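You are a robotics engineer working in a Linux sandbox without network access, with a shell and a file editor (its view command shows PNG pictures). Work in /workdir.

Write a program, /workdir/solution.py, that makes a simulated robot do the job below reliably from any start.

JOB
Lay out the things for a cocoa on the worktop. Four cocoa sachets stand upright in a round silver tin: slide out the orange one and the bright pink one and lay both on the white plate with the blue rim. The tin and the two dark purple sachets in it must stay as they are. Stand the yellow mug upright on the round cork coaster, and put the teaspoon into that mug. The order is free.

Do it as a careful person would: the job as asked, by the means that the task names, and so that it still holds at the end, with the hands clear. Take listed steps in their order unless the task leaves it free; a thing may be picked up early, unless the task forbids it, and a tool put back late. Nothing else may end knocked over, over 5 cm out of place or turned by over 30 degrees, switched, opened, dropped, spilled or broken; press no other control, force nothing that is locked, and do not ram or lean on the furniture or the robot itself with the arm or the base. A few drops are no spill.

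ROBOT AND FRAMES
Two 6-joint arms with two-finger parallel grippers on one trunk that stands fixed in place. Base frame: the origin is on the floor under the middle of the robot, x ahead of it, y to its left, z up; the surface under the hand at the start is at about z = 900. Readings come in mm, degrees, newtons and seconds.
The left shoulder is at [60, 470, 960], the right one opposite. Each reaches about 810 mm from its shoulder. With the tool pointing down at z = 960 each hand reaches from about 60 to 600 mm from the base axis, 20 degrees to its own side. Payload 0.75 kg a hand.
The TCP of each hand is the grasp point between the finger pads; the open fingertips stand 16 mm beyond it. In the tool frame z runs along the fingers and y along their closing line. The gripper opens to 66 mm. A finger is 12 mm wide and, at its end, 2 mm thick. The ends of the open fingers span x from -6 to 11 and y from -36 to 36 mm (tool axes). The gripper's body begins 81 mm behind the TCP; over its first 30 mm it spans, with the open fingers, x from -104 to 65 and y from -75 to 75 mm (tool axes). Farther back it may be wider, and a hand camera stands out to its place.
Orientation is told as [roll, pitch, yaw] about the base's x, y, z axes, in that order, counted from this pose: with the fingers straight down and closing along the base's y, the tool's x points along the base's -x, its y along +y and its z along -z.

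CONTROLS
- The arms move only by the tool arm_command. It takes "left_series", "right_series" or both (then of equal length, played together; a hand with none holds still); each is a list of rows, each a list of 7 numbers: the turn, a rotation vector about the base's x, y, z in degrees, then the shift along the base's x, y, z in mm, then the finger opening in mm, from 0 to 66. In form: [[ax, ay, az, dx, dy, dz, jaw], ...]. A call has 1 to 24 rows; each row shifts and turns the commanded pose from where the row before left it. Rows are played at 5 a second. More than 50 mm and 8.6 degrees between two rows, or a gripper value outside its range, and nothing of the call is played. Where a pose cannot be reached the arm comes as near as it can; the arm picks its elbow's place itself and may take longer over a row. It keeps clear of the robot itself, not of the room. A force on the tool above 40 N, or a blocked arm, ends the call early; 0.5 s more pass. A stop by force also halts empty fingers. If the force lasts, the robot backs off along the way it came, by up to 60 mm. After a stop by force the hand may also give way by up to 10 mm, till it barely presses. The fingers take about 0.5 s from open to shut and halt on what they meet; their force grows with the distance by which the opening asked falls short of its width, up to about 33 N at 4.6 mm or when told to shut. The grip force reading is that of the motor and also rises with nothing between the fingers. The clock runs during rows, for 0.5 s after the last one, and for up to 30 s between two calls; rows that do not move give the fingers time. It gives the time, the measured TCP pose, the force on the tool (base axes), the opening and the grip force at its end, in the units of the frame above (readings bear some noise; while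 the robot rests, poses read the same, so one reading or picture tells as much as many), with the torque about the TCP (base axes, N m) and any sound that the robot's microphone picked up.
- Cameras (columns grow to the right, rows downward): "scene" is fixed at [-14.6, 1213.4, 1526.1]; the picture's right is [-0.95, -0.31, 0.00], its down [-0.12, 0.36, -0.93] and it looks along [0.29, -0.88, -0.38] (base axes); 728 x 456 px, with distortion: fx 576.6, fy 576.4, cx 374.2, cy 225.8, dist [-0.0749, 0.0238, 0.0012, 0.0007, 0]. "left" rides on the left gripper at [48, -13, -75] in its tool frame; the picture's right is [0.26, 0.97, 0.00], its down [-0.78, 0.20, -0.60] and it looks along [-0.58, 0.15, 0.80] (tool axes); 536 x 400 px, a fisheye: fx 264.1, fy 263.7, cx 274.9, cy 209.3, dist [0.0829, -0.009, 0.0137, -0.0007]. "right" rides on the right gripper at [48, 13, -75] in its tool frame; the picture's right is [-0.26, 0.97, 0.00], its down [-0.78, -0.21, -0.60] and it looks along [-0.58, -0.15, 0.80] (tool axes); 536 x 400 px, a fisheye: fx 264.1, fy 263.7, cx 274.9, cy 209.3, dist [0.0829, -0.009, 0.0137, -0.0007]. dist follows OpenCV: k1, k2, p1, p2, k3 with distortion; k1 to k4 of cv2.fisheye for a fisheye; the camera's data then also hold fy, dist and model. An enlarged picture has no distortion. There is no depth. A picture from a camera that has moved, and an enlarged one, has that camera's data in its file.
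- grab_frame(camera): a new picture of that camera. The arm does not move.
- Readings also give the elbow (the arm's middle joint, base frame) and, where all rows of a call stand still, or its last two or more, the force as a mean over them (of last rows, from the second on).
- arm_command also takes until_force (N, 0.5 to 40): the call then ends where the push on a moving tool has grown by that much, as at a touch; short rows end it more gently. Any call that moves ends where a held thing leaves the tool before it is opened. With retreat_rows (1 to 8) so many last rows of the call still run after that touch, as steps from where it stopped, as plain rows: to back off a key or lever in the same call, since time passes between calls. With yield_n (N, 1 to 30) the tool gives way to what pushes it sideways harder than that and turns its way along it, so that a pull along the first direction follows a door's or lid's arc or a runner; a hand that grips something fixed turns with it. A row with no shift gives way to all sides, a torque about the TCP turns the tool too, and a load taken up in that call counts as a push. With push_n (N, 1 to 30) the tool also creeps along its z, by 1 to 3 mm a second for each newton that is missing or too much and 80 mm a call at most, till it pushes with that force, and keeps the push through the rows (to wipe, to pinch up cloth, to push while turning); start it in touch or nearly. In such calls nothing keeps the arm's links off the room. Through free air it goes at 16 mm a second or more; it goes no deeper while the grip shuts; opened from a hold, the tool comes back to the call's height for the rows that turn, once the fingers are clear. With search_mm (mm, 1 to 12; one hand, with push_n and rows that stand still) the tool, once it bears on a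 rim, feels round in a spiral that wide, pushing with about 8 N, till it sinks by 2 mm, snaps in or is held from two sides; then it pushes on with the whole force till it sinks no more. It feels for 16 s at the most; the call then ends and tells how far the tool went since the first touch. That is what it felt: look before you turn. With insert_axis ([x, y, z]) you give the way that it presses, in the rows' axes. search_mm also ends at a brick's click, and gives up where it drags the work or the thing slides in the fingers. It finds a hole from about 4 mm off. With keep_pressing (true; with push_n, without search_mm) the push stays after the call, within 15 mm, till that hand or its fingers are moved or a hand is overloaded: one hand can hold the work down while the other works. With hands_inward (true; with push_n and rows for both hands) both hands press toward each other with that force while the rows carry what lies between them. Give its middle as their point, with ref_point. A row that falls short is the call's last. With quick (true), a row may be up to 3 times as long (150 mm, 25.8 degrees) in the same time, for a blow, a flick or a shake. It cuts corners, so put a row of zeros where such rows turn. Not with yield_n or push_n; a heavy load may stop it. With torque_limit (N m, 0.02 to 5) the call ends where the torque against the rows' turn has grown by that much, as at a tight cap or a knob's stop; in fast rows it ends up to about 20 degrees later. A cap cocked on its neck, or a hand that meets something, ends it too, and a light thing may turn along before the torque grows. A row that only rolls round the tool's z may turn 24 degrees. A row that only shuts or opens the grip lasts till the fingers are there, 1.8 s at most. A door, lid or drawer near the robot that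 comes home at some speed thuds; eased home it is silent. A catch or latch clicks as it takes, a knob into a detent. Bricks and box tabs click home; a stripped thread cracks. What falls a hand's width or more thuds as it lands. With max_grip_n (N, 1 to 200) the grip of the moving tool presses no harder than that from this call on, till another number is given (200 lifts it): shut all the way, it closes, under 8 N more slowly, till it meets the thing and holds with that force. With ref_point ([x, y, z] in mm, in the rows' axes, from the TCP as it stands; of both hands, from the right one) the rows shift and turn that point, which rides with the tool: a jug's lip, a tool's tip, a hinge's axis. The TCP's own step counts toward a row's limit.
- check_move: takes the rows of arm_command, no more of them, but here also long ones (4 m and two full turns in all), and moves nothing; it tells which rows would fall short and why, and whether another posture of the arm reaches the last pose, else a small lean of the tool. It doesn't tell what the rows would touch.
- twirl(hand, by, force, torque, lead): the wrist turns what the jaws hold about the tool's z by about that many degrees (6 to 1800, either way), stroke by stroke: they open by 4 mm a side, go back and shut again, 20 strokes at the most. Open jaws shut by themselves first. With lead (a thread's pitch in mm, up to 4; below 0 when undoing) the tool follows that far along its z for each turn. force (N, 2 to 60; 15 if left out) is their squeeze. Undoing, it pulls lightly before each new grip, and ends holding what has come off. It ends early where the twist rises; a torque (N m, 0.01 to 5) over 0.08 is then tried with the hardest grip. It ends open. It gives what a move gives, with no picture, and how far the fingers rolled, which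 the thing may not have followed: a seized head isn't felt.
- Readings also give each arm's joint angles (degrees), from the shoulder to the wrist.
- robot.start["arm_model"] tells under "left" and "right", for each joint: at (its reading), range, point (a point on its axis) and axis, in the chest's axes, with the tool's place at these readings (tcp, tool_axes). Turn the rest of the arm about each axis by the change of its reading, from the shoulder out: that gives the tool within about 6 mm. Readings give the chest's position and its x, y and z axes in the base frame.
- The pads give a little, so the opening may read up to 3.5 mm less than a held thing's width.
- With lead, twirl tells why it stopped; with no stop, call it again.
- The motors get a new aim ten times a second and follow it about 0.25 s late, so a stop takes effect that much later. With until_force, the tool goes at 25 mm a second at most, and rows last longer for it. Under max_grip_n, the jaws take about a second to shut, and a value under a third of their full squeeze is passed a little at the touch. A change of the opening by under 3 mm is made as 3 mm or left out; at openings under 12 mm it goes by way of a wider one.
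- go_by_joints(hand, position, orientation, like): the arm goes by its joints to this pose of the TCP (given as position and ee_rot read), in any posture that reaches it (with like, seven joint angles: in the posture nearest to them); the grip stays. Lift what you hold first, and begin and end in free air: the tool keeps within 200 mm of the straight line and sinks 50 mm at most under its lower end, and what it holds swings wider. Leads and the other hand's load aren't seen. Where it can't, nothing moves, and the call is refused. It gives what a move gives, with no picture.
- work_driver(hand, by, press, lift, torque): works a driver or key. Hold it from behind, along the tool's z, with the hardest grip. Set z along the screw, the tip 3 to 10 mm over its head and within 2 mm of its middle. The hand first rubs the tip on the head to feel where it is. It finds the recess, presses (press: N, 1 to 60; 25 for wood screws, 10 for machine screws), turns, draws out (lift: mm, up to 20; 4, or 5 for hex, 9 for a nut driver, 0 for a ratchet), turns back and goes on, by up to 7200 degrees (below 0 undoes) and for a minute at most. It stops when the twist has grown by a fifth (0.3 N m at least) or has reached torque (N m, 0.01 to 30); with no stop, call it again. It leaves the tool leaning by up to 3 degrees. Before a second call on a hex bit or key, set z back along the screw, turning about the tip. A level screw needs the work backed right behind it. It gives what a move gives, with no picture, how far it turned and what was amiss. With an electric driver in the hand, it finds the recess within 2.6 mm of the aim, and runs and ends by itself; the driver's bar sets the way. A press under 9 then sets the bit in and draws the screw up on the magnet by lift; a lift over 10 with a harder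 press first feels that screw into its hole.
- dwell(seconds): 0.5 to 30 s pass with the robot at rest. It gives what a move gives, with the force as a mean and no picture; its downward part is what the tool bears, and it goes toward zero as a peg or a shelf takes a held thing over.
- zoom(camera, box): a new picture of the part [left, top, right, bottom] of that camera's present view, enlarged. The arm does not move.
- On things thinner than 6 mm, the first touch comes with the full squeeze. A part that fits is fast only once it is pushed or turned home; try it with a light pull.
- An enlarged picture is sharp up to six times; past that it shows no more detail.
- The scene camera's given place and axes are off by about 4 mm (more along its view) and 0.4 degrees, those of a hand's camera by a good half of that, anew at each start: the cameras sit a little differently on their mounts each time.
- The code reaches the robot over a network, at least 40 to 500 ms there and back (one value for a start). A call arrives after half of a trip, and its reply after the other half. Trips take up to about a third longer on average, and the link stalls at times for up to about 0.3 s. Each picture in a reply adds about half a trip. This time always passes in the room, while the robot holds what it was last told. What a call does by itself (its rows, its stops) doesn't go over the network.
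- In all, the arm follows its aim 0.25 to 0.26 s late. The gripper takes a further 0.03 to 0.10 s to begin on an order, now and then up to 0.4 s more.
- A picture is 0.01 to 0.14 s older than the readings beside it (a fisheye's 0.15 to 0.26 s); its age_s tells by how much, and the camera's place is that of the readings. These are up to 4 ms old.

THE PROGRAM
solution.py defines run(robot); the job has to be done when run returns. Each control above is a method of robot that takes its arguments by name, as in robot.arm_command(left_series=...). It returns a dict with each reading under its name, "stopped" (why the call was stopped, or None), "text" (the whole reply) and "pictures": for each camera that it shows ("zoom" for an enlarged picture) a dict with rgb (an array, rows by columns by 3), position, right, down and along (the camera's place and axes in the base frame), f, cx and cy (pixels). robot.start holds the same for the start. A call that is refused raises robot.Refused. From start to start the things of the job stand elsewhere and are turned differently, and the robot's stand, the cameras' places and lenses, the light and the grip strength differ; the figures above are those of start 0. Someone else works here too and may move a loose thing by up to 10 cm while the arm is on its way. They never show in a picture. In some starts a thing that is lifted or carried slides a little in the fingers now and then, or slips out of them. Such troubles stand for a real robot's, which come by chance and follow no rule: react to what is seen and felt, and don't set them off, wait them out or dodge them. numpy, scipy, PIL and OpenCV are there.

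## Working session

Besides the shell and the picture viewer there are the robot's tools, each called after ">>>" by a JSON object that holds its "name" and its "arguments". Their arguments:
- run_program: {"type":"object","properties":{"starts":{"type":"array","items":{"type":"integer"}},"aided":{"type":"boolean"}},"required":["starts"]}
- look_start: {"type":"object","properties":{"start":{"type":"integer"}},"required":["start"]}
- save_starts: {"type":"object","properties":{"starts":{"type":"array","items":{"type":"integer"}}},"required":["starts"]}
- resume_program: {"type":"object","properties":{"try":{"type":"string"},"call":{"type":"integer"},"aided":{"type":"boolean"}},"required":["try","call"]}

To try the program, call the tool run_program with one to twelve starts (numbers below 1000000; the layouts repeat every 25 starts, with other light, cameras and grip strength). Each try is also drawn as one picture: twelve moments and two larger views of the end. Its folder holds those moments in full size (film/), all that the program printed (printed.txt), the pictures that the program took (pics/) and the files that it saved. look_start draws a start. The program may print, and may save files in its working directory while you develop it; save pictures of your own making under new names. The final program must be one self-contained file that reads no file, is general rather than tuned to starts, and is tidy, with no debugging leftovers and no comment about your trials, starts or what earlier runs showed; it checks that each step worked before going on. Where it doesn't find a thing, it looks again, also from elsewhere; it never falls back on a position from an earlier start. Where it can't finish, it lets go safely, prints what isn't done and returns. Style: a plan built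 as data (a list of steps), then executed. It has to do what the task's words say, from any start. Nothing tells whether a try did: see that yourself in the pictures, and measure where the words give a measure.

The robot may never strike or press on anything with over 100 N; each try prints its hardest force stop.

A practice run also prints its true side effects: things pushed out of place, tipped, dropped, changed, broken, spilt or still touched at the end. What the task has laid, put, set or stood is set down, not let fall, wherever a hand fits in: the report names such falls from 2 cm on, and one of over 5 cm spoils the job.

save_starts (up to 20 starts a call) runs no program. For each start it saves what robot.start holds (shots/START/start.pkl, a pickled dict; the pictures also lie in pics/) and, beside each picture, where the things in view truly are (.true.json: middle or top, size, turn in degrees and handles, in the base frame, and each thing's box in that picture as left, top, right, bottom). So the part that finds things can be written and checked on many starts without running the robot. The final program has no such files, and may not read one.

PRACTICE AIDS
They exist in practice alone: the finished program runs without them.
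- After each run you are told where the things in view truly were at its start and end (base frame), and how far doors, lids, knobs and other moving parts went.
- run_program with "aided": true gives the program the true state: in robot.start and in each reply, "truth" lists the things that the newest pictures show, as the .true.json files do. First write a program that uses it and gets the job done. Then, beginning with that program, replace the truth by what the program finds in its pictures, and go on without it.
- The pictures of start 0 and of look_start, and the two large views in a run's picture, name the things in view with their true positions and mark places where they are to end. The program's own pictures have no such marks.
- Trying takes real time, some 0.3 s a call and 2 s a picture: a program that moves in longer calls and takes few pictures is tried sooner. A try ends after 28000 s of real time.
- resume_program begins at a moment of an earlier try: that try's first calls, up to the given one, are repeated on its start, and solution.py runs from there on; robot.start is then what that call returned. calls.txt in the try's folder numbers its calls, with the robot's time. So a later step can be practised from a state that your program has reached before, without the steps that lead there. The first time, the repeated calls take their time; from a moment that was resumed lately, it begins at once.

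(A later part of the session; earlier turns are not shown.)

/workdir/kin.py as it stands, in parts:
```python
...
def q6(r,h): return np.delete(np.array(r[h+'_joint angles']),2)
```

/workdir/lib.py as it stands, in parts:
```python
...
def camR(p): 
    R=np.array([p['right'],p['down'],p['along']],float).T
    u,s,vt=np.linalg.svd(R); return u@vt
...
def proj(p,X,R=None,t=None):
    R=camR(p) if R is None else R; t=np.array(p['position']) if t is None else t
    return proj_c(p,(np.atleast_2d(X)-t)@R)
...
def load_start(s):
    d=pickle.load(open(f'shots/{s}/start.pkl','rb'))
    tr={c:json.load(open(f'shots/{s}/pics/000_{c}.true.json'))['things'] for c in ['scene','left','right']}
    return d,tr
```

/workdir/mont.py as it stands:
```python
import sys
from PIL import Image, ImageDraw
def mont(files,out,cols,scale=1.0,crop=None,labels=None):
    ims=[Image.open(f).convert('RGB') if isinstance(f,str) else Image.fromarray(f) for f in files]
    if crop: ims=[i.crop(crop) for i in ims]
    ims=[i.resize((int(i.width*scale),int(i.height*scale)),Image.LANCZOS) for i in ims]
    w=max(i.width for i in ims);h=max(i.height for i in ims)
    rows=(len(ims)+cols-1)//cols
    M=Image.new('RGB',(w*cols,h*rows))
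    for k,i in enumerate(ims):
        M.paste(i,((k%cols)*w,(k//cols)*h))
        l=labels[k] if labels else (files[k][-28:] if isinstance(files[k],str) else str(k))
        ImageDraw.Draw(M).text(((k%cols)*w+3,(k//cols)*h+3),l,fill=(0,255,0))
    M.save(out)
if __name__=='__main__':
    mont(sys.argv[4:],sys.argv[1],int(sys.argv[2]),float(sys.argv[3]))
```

View /workdir/v/a.png

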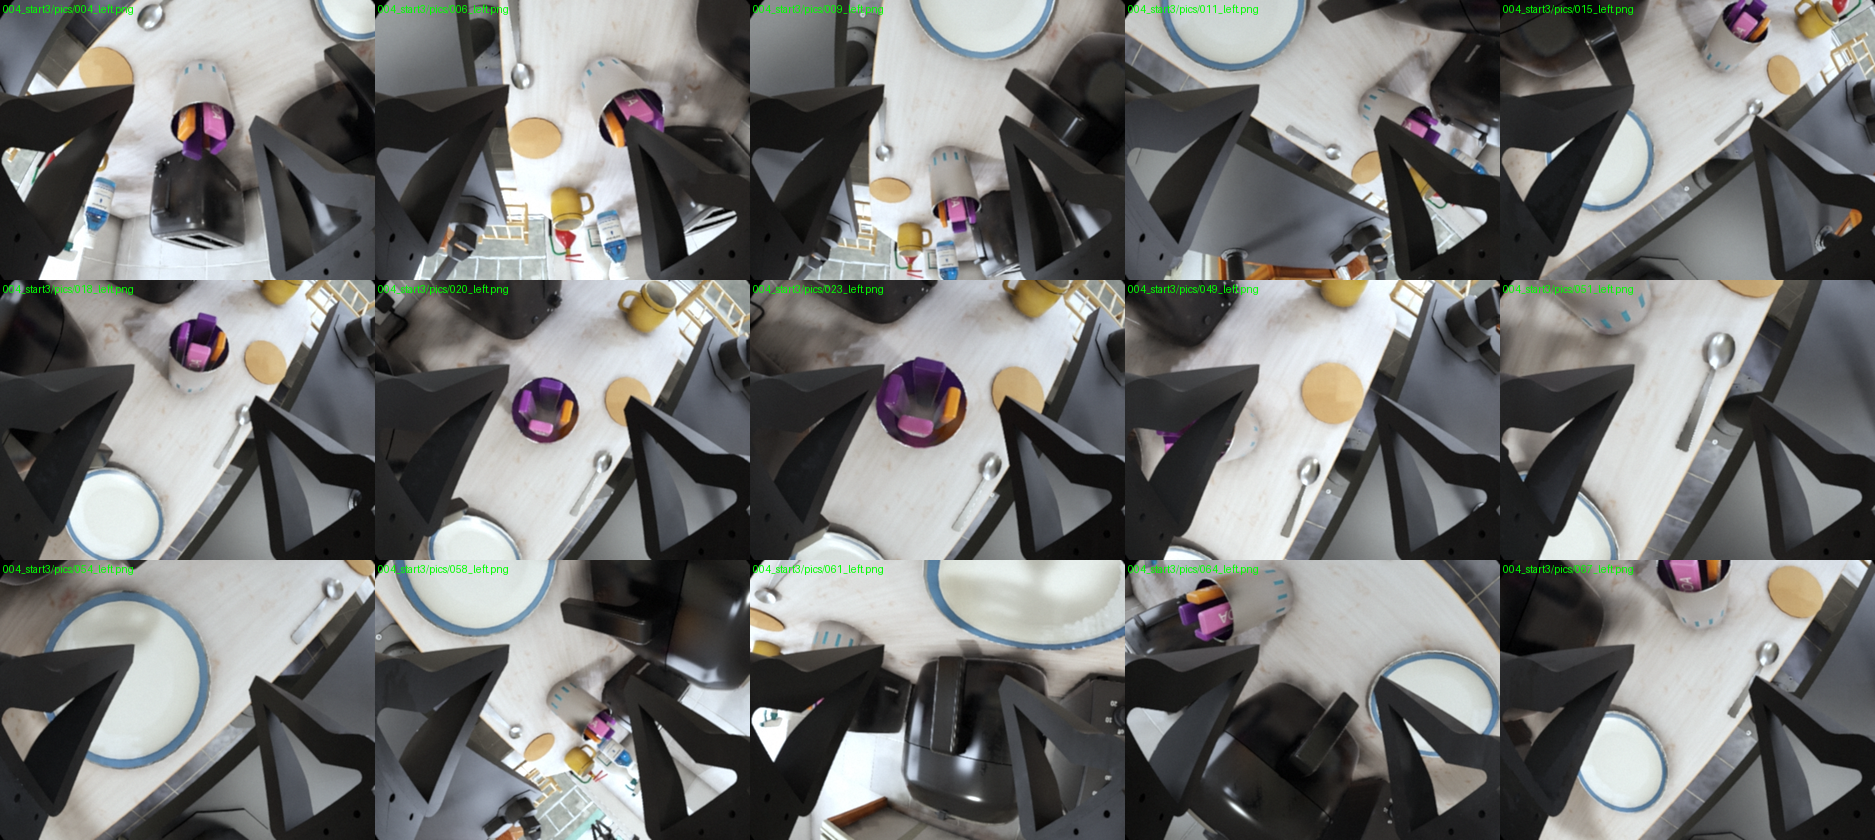

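```bash
cd /workdir; cat > t3.py <<'E'
from lib import *
from kin import *
from mont import mont
L=pickle.load(open('runs/004_start3/log.pkl','rb'))
G=[(h,r['pictures'][h],last) for k,h,r,last in L if k=='grab']
def ortho(p,R=None,t=None,res=1.5):
    xs=np.arange(560,220,-res);ys=np.arange(480,-360,-res)
    X,Y=np.meshgrid(xs,ys,indexing='ij')
    uv=proj(p,np.c_[X.ravel(),Y.ravel(),np.full(X.size,900)],R,t).astype(np.float32)
    return cv2.remap(p['rgb'],uv[:,0].reshape(X.shape),uv[:,1].reshape(X.shape),cv2.INTER_LINEAR)
ims=[]
for h,p,l in G:
    o=ortho(p)
    for c,r in [((312,-74),50),((381,347),93),((420,50),40)]:
        cv2.circle(o,(int((480-c[1])/1.5),int((560-c[0])/1.5)),int(r/1.5),(0,255,0),1)
    ims.append(o)
mont([ims[i] for i in [0,1,5,6,7,8,9,10,15,18,19,20]],'v/a.png',3,1.0)
Z=[r['pictures']['zoom']['rgb'] for k,h,r,last in L if k=='zoom']
mont(Z,'v/b.png',3,0.9)
E
python3 t3.py
```

```text
(no output)
```

View /workdir/v/a.png

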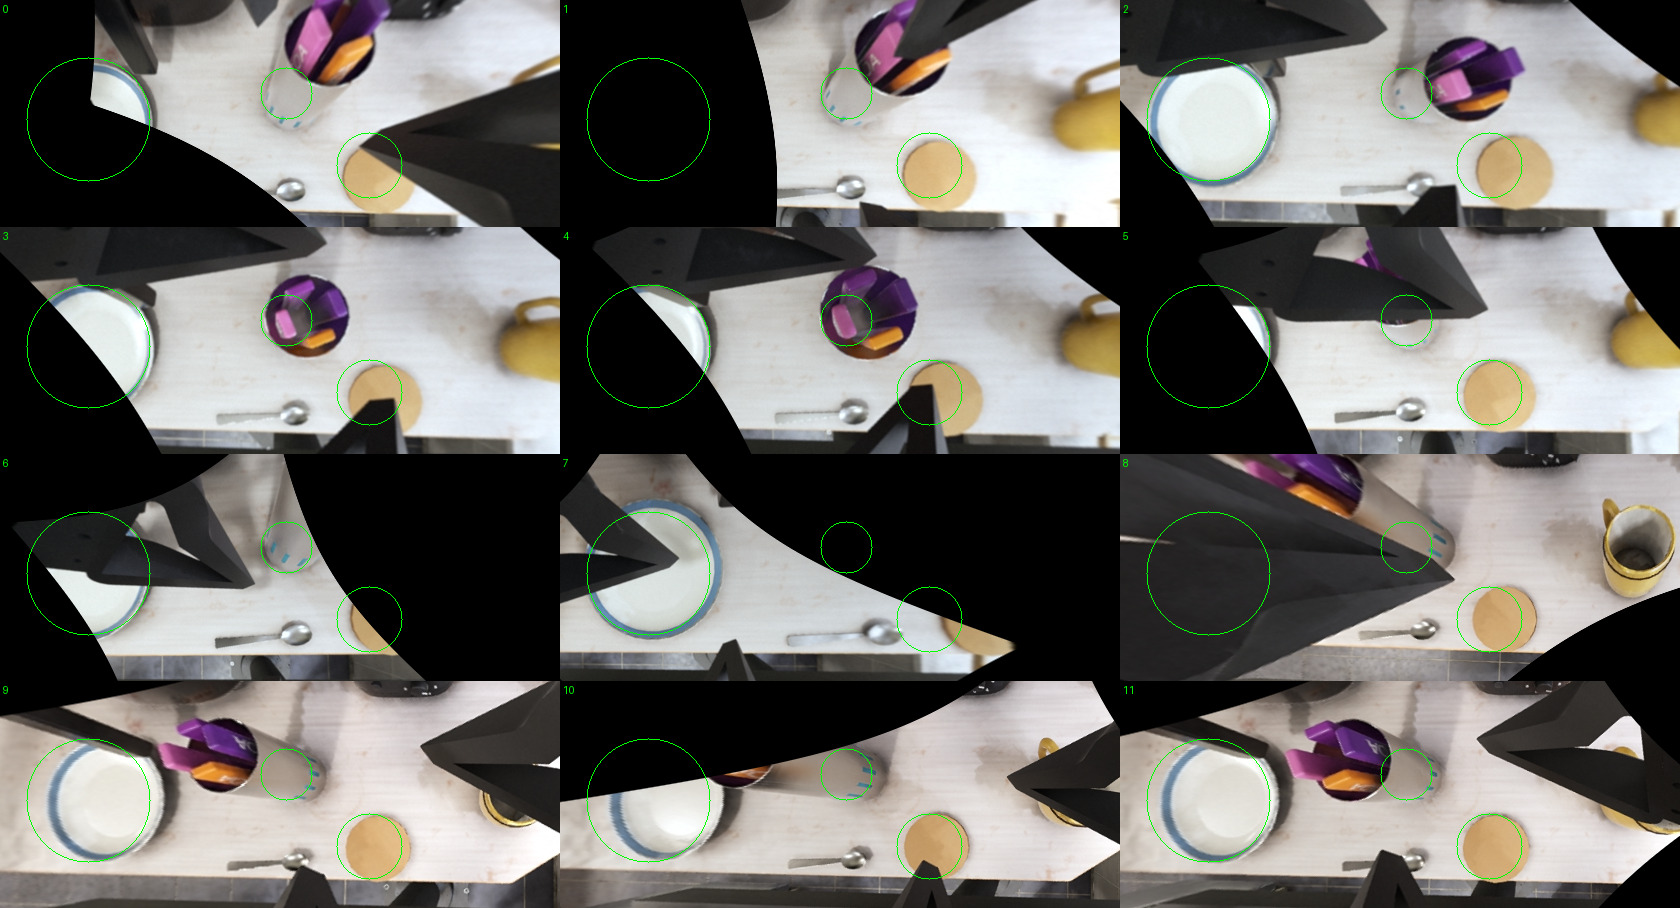

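View /workdir/v/b.png

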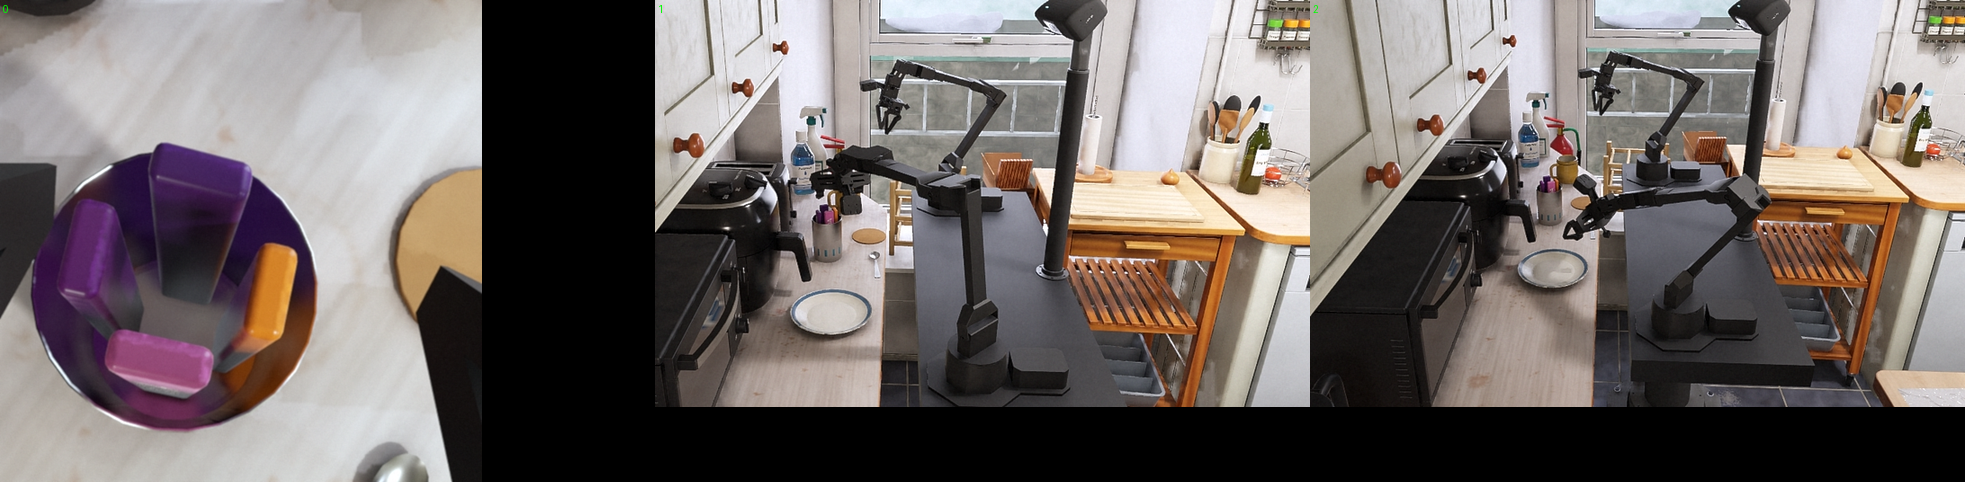

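```bash
cd /workdir; cat > t4.py <<'E'
from lib import *
from mont import mont
ims=[]
for s in range(25):
    d,tr=load_start(s)
    ims.append(d['pictures']['right']['rgb'][:240,100:480])
mont(ims,'v/a.png',5,0.9)
E
python3 t4.py
```

```text
(no output)
```

View /workdir/v/a.png

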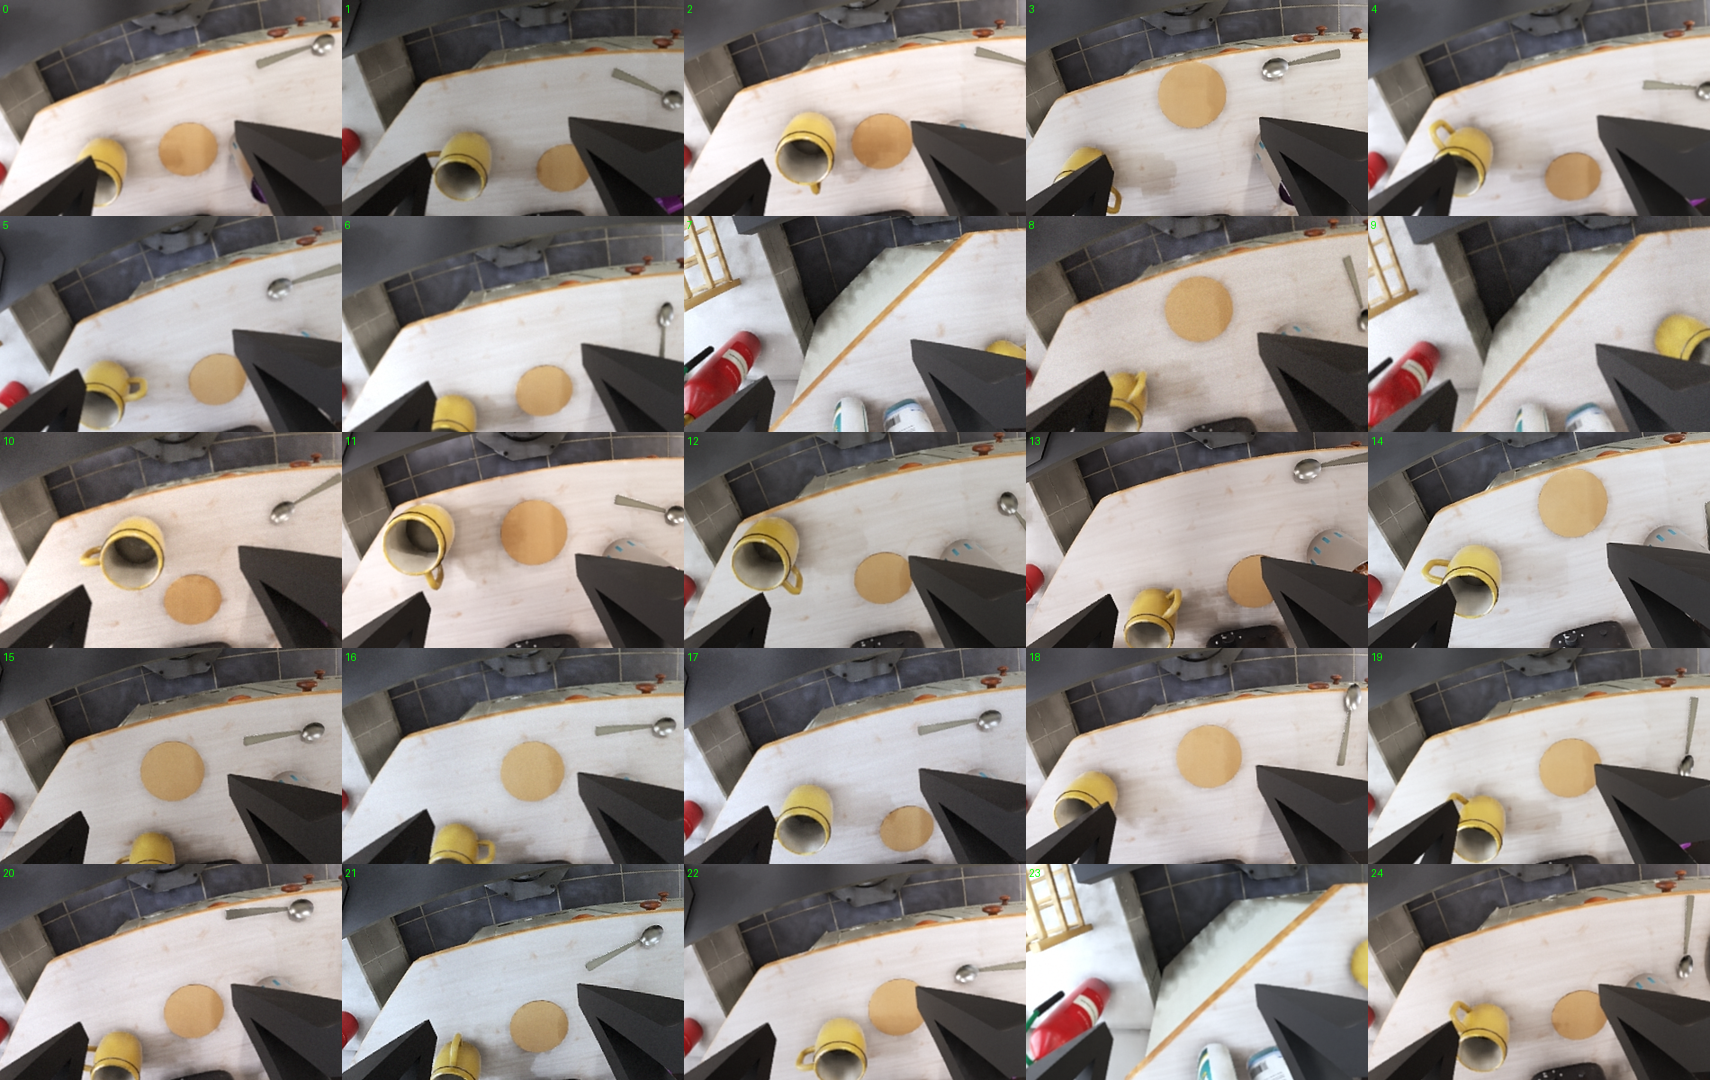

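```bash
cd /workdir; python3 mont.py v/a.png 4 0.85 $(ls runs/004_start3/pics/*right.png | tail -n +2)
```

```text
(no output)
```

View /workdir/v/a.png

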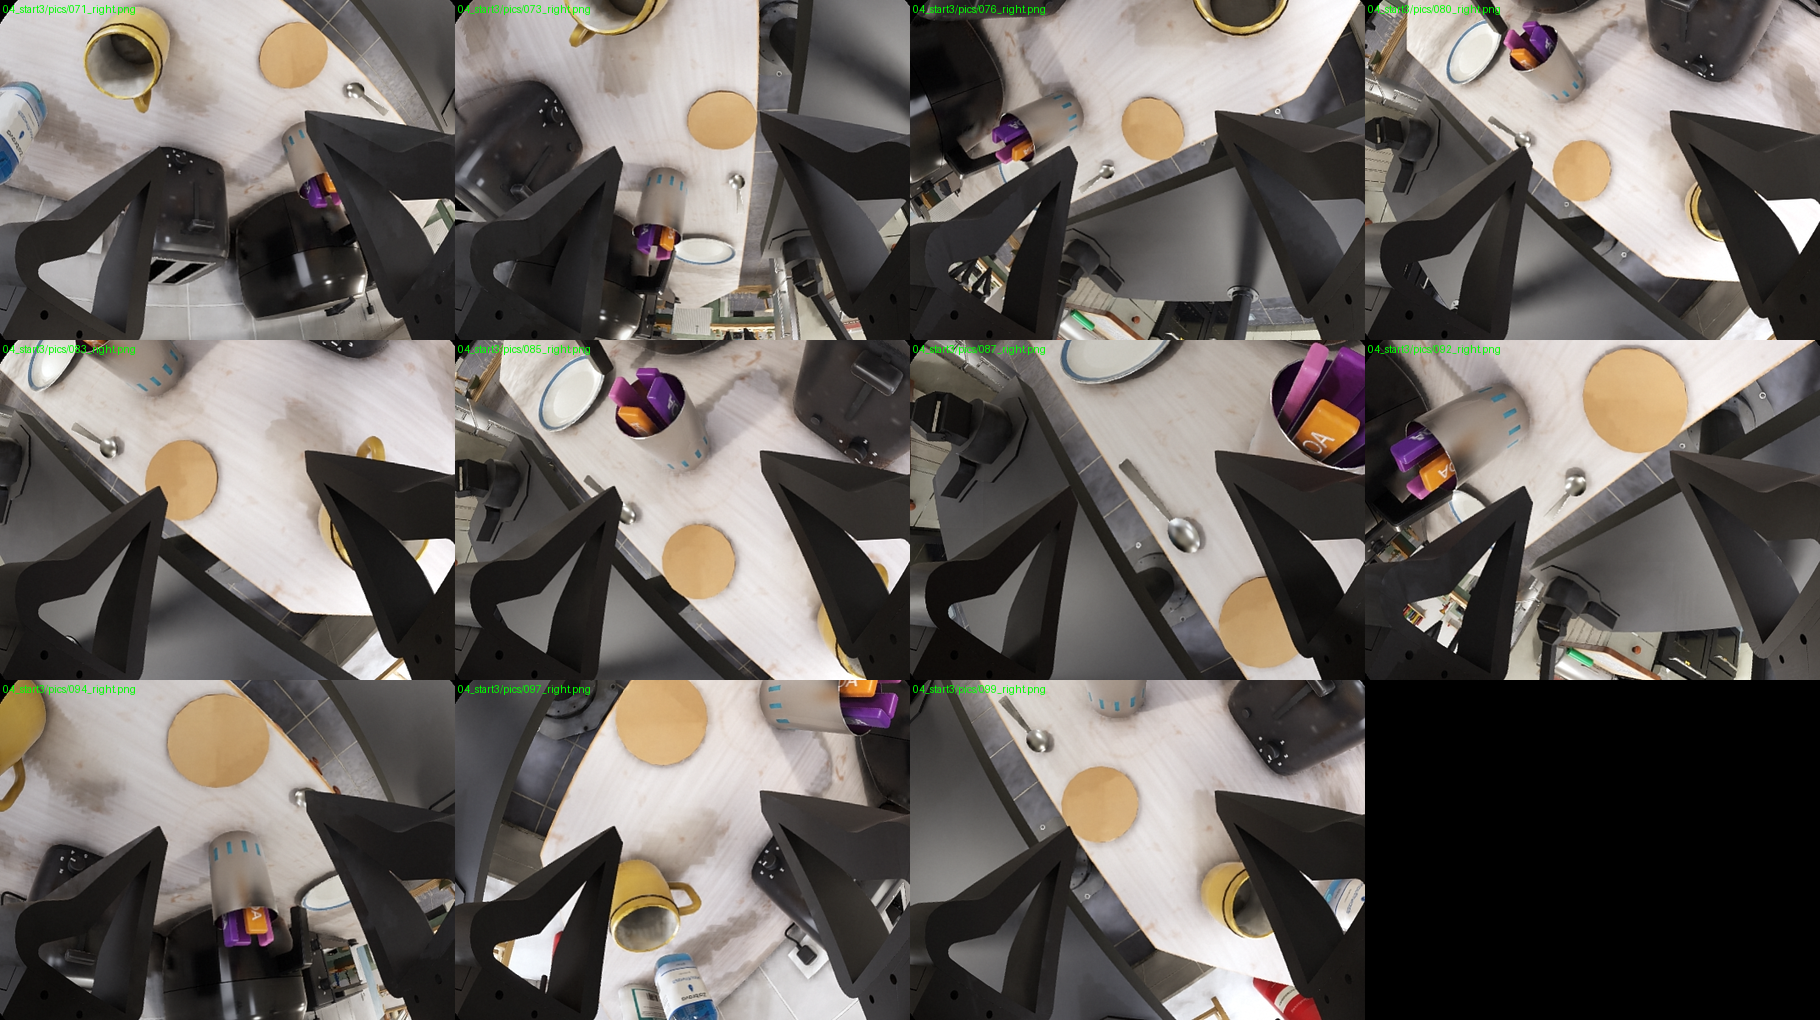

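```bash
cd /workdir; cat > vis.py <<'E'
from lib import *
from scipy import ndimage
class View:
    def __init__(s,p,R=None,t=None):
        s.p=p;s.R=camR(p) if R is None else R;s.t=np.array(p['position'],float) if t is None else t
        rgb=p['rgb'].astype(np.float32);h,w=rgb.shape[:2]
        sm=cv2.GaussianBlur(rgb,(0,0),0.7)
        px=sm[::4,::4].reshape(-1,3);mx=px.max(1);sat=1-px.min(1)/(mx+1)
        ok=(sat<0.22)&(mx>0.55*np.percentile(mx,95))&(mx<252)
        s.white=np.median(px[ok],0) if ok.sum()>50 else np.full(3,200.)
        s.img=sm/s.white.astype(np.float32)
    def pix(s,X): return proj(s.p,X.reshape(-1,3),s.R,s.t).reshape(*X.shape[:-1],2).astype(np.float32)
    def sample(s,X):
        uv=s.pix(X);o=cv2.remap(s.img,uv[...,0],uv[...,1],cv2.INTER_LINEAR,borderMode=cv2.BORDER_REPLICATE)
        h,w=s.img.shape[:2]
        ok=(uv[...,0]>1)&(uv[...,0]<w-2)&(uv[...,1]>1)&(uv[...,1]<h-2)
        return o,ok
    def rays(s,X):
        d=(X-s.t)@s.R;return d/np.linalg.norm(d,axis=-1,keepdims=True)
def ramp(x,a,b): return np.clip((x-a)/(b-a),0,1)
def hsv(c):
    o=cv2.cvtColor(np.ascontiguousarray(c,np.float32),cv2.COLOR_RGB2HSV);return o[...,0],o[...,1],o[...,2]
def hue_in(h,c,w,soft=5): return ramp(np.abs((h-c+180)%360-180),w+soft,w)
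def f_cork(c):
    h,s,v=hsv(c);return hue_in(h,35,7)*ramp(s,.05,.42)*ramp(s,.85,.75)*ramp(v,.4,.55)
def f_blue(c):
    h,s,v=hsv(c);return hue_in(h,205,20,15)*ramp(s,.05,.4)*ramp(v,.3,.45)
def f_yellow(c):
    h,s,v=hsv(c);return hue_in(h,49,6,4)*ramp(s,.15,.55)*ramp(v,.25,.4)
def f_tin(c):
    h,s,v=hsv(c);return np.maximum(ramp(c[...,1],.6,.25),hue_in(h,330,65)*ramp(s,.25,.6))
def plane(xr,yr,z,res):
    X,Y=np.meshgrid(np.arange(xr[0],xr[1],res),np.arange(yr[0],yr[1],res),indexing='ij')
    return np.stack([X,Y,np.full(X.shape,z)],-1).astype(float)
def hough(v,f,z,r,c,span,sign=1,res=1.5,scales=np.arange(.85,1.2,.03),band=0):
    P=plane((c[0]-span-r*1.3,c[0]+span+r*1.3),(c[1]-span-r*1.3,c[1]+span+r*1.3),z,res)
    im,ok=v.sample(P);F=f(im).astype(np.float32);F=cv2.GaussianBlur(F,(0,0),1)
    gx=cv2.Sobel(F,cv2.CV_32F,0,1,ksize=3)/8*ok;gy=cv2.Sobel(F,cv2.CV_32F,1,0,ksize=3)/8*ok
    best=(-1,)
    for sc in scales:
        rr=r*sc/res;n=int(rr+4);a,b=np.mgrid[-n:n+1,-n:n+1];d=np.hypot(a,b)+1e-9
        w=np.exp(-.5*((d-rr)/1.2)**2)/(2*np.pi*rr)
        S=-sign*(cv2.filter2D(gx,-1,(w*a/d).astype(np.float32),borderType=cv2.BORDER_CONSTANT)+cv2.filter2D(gy,-1,(w*b/d).astype(np.float32),borderType=cv2.BORDER_CONSTANT))
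        S[np.hypot(P[...,0]-c[0],P[...,1]-c[1])>span]=-1
        i=np.unravel_index(S.argmax(),S.shape)
        if S[i]>best[0]: best=(S[i],P[i][:2],r*sc)
    return best
def edge(F,ok,sign,minc=.35):
    "subsample place of the strongest step along rows"
    g=-sign*ndimage.gaussian_filter1d(F,2,axis=1,order=1,mode='nearest');n=F.shape[1]
    i=np.clip(g.argmax(1),1,n-2);k=np.arange(len(F));a,b,c=g[k,i-1],g[k,i],g[k,i+1]
    x=i+np.clip(.5*(a-c)/np.minimum(a-2*b+c,-1e-9),-1,1)
    lo=np.clip(i-6,0,n-1);hi=np.clip(i+6,0,n-1)
    good=(sign*(F[k,lo]-F[k,hi])>minc)&ok.all(1)&(i>2)&(i<n-3)
    return x,good,lo,hi
def ring(v,f,z,c,r,sign=1,w=7,outside=None,n=120):
    a=np.arange(n)*2*np.pi/n;u=np.c_[np.cos(a),np.sin(a)];rad=np.full(n,float(r))
    B=np.c_[np.ones(n),u,np.cos(2*a),np.sin(2*a)]
    for wid in (w,w*.6):
        t=np.linspace(-wid,wid,41);Rr=rad[:,None]+t
        X=np.concatenate([c+Rr[...,None]*u[:,None],np.full((n,41,1),z)],-1)
        im,ok=v.sample(X);x,good,lo,hi=edge(f(im),ok,sign)
        if outside is not None: good&=outside(im[np.arange(n),np.clip(hi+3,0,40)])
        re=rad+np.interp(x,np.arange(41),t)
        if good.sum()<12: return np.zeros((0,3))
        wt=good*1.
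        for _ in range(8):
            co=np.linalg.solve(B.T@(B*wt[:,None])+np.diag([.01,.01,.01,.5,.5]),B.T@(wt*(re-r)));e=re-r-B@co;wt=good/(1+(e/.7)**2)
        rad=r+B@co
    good&=np.abs(e)<1.2
    return np.c_[c+re[:,None]*u,np.full(n,z)][good]
def front(v):
    P=plane((200,330),(-300,600),900,1.0)[:,::8].transpose(1,0,2);im,ok=v.sample(P)
    F=ramp(im[...,2],.35,.85);warm=(im[...,0]-im[...,2])
    g=ndimage.gaussian_filter1d(F,1.5,axis=1,order=1)
    pts=[]
    for k in range(len(F)):
        for i in np.nonzero((g[k,1:-1]>g[k,:-2])&(g[k,1:-1]>=g[k,2:])&(g[k,1:-1]>.08))[0]+1:
            if i>5 and i<len(g[k])-6 and ok[k,i-5:i+6].all() and warm[k,i-4:i+2].max()>.12:
                a,b,c=g[k,i-1:i+2];pts.append(P[k,i]+[.5*(a-c)/(a-2*b+c),0,0])
    pts=np.array(pts).reshape(-1,3)
    if len(pts)<10: return pts[:0]
    best=np.zeros(len(pts),bool);rng=np.random.default_rng(0)
    for _ in range(200):
        a,b=pts[rng.choice(len(pts),2,False)]
        if abs(a[1]-b[1])<50: continue
        m=(a[0]-b[0])/(a[1]-b[1])
        if abs(m)>.15: continue
        i=np.abs(a[0]+m*(pts[:,1]-a[1])-pts[:,0])<1.5
        if i.sum()>best.sum(): best=i
    return pts[best] if best.sum()>10 else pts[:0]
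bright=lambda c:(c.min(-1)>.55)
def observe(v,T):
    O={}
    for name,f,z,r,sign,out,th in [('coaster',f_cork,903,50,1,bright,.2),('plate',f_blue,917,78,-1,None,.1),('tin',f_tin,1015,40,1,lambda c:c.min(-1)>.4,.3),('mug',f_yellow,988,33,-1,None,.2)]:
        if v.t[2]<z+50: continue
        d=np.r_[T[name],z]-v.t
        if -d[2]/np.linalg.norm(d)<.55: continue
        sc,c,rr=hough(v,f,z,r,np.array(T[name]),45,sign)
        if sc<th: continue
        X=ring(v,f,z,c,rr,sign,7 if r>45 else 4,out)
        if len(X)>20: O[name]=(X,v.rays(X),sc,rr)
    X=front(v)
    if len(X): O['front']=(X,v.rays(X),1,0)
    return O
def draw(v,O):
    im=v.p['rgb'].copy()
    for k,o in O.items():
        for u in v.pix(o[0]): cv2.circle(im,(int(round(u[0])),int(round(u[1]))),1,(0,255,0),-1)
    return im
E
cat > t5.py <<'E'
from vis import *
from kin import *
from mont import mont
import time
L=pickle.load(open('runs/004_start3/log.pkl','rb'))
G=[(h,r['pictures'][h],last) for k,h,r,last in L if k=='grab']
T=dict(coaster=(312,-74),plate=(381,347),tin=(420,50),mug=(401-19*np.cos(34*D),-256-19*np.sin(34*D)))
ims=[];out=[]
for h,p,l in G:
    t=time.time();v=View(p);O=observe(v,T);ims.append(draw(v,O));out.append((h,v.R,v.t,q6(l,h),O))
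    print(h,{k:(len(o[0]),round(float(o[2]),2),round(o[3],1)) for k,o in O.items()},round(time.time()-t,2))
pickle.dump(out,open('obs4.pkl','wb'))
mont([ims[i] for i in [0,1,2,4,5,6,7,10,15,16,18,23]],'v/a.png',4,0.85)
E
python3 t5.py
```

```text
left {'coaster': (52, 0.3, np.float64(53.0)), 'plate': (32, 0.13, np.float64(66.3)), 'tin': (85, 0.44, np.float64(38.8)), 'front': (25, 1.0, 0)} 0.15
left {'coaster': (69, 0.44, np.float64(53.0)), 'tin': (83, 0.45, np.float64(38.8)), 'front': (27, 1.0, 0)} 0.14
left {'coaster': (35, 0.35, np.float64(54.5)), 'plate': (54, 0.27, np.float64(80.3)), 'front': (30, 1.0, 0)} 0.12
left {'coaster': (31, 0.29, np.float64(45.5)), 'plate': (63, 0.32, np.float64(80.3)), 'front': (23, 1.0, 0)} 0.11
left {'coaster': (55, 0.31, np.float64(54.5)), 'plate': (59, 0.3, np.float64(82.7)), 'tin': (85, 0.46, np.float64(42.4)), 'front': (17, 1.0, 0)} 0.14
left {'coaster': (68, 0.42, np.float64(56.0)), 'plate': (69, 0.3, np.float64(80.3)), 'tin': (105, 0.57, np.float64(41.2))} 0.13
left {'coaster': (61, 0.35, np.float64(54.5)), 'tin': (112, 0.66, np.float64(40.0))} 0.16
left {'coaster': (59, 0.34, np.float64(56.0)), 'tin': (102, 0.6, np.float64(41.2))} 0.13
left {'coaster': (108, 0.5, np.float64(53.0)), 'front': (29, 1.0, 0)} 0.16
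left {'front': (34, 1.0, 0)} 0.1
left {'plate': (94, 0.49, np.float64(85.0)), 'front': (33, 1.0, 0)} 0.06
left {'plate': (60, 0.31, np.float64(82.7)), 'front': (25, 1.0, 0)} 0.06
left {'plate': (65, 0.35, np.float64(75.7))} 0.06
left {'plate': (67, 0.34, np.float64(80.3)), 'front': (14, 1.0, 0)} 0.1
left {'coaster': (78, 0.47, np.float64(54.5)), 'plate': (82, 0.35, np.float64(78.0)), 'tin': (65, 0.34, np.float64(38.8)), 'front': (43, 1.0, 0)} 0.13
right {'coaster': (105, 0.54, np.float64(48.5)), 'mug': (98, 0.42, np.float64(32.0)), 'front': (16, 1.0, 0)} 0.07
right {'coaster': (104, 0.53, np.float64(48.5)), 'front': (28, 1.0, 0)} 0.07
right {'coaster': (107, 0.54, np.float64(48.5))} 0.07
right {'coaster': (105, 0.54, np.float64(48.5)), 'tin': (91, 0.53, np.float64(35.2))} 0.1
right {'coaster': (101, 0.51, np.float64(48.5))} 0.07
right {'coaster': (102, 0.55, np.float64(50.0)), 'tin': (95, 0.53, np.float64(36.4))} 0.09
right {'coaster': (58, 0.35, np.float64(51.5)), 'plate': (27, 0.15, np.float64(73.3)), 'tin': (65, 0.32, np.float64(35.2)), 'front': (56, 1.0, 0)} 0.13
right {'coaster': (115, 0.57, np.float64(48.5)), 'front': (22, 1.0, 0)} 0.07
right {'coaster': (106, 0.55, np.float64(48.5)), 'front': (20, 1.0, 0)} 0.07
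right {'coaster': (82, 0.44, np.float64(48.5)), 'mug': (47, 0.32, np.float64(32.0)), 'front': (27, 1.0, 0)} 0.07
right {'coaster': (106, 0.56, np.float64(48.5)), 'mug': (50, 0.23, np.float64(31.0)), 'front': (52, 1.0, 0)} 0.1
```

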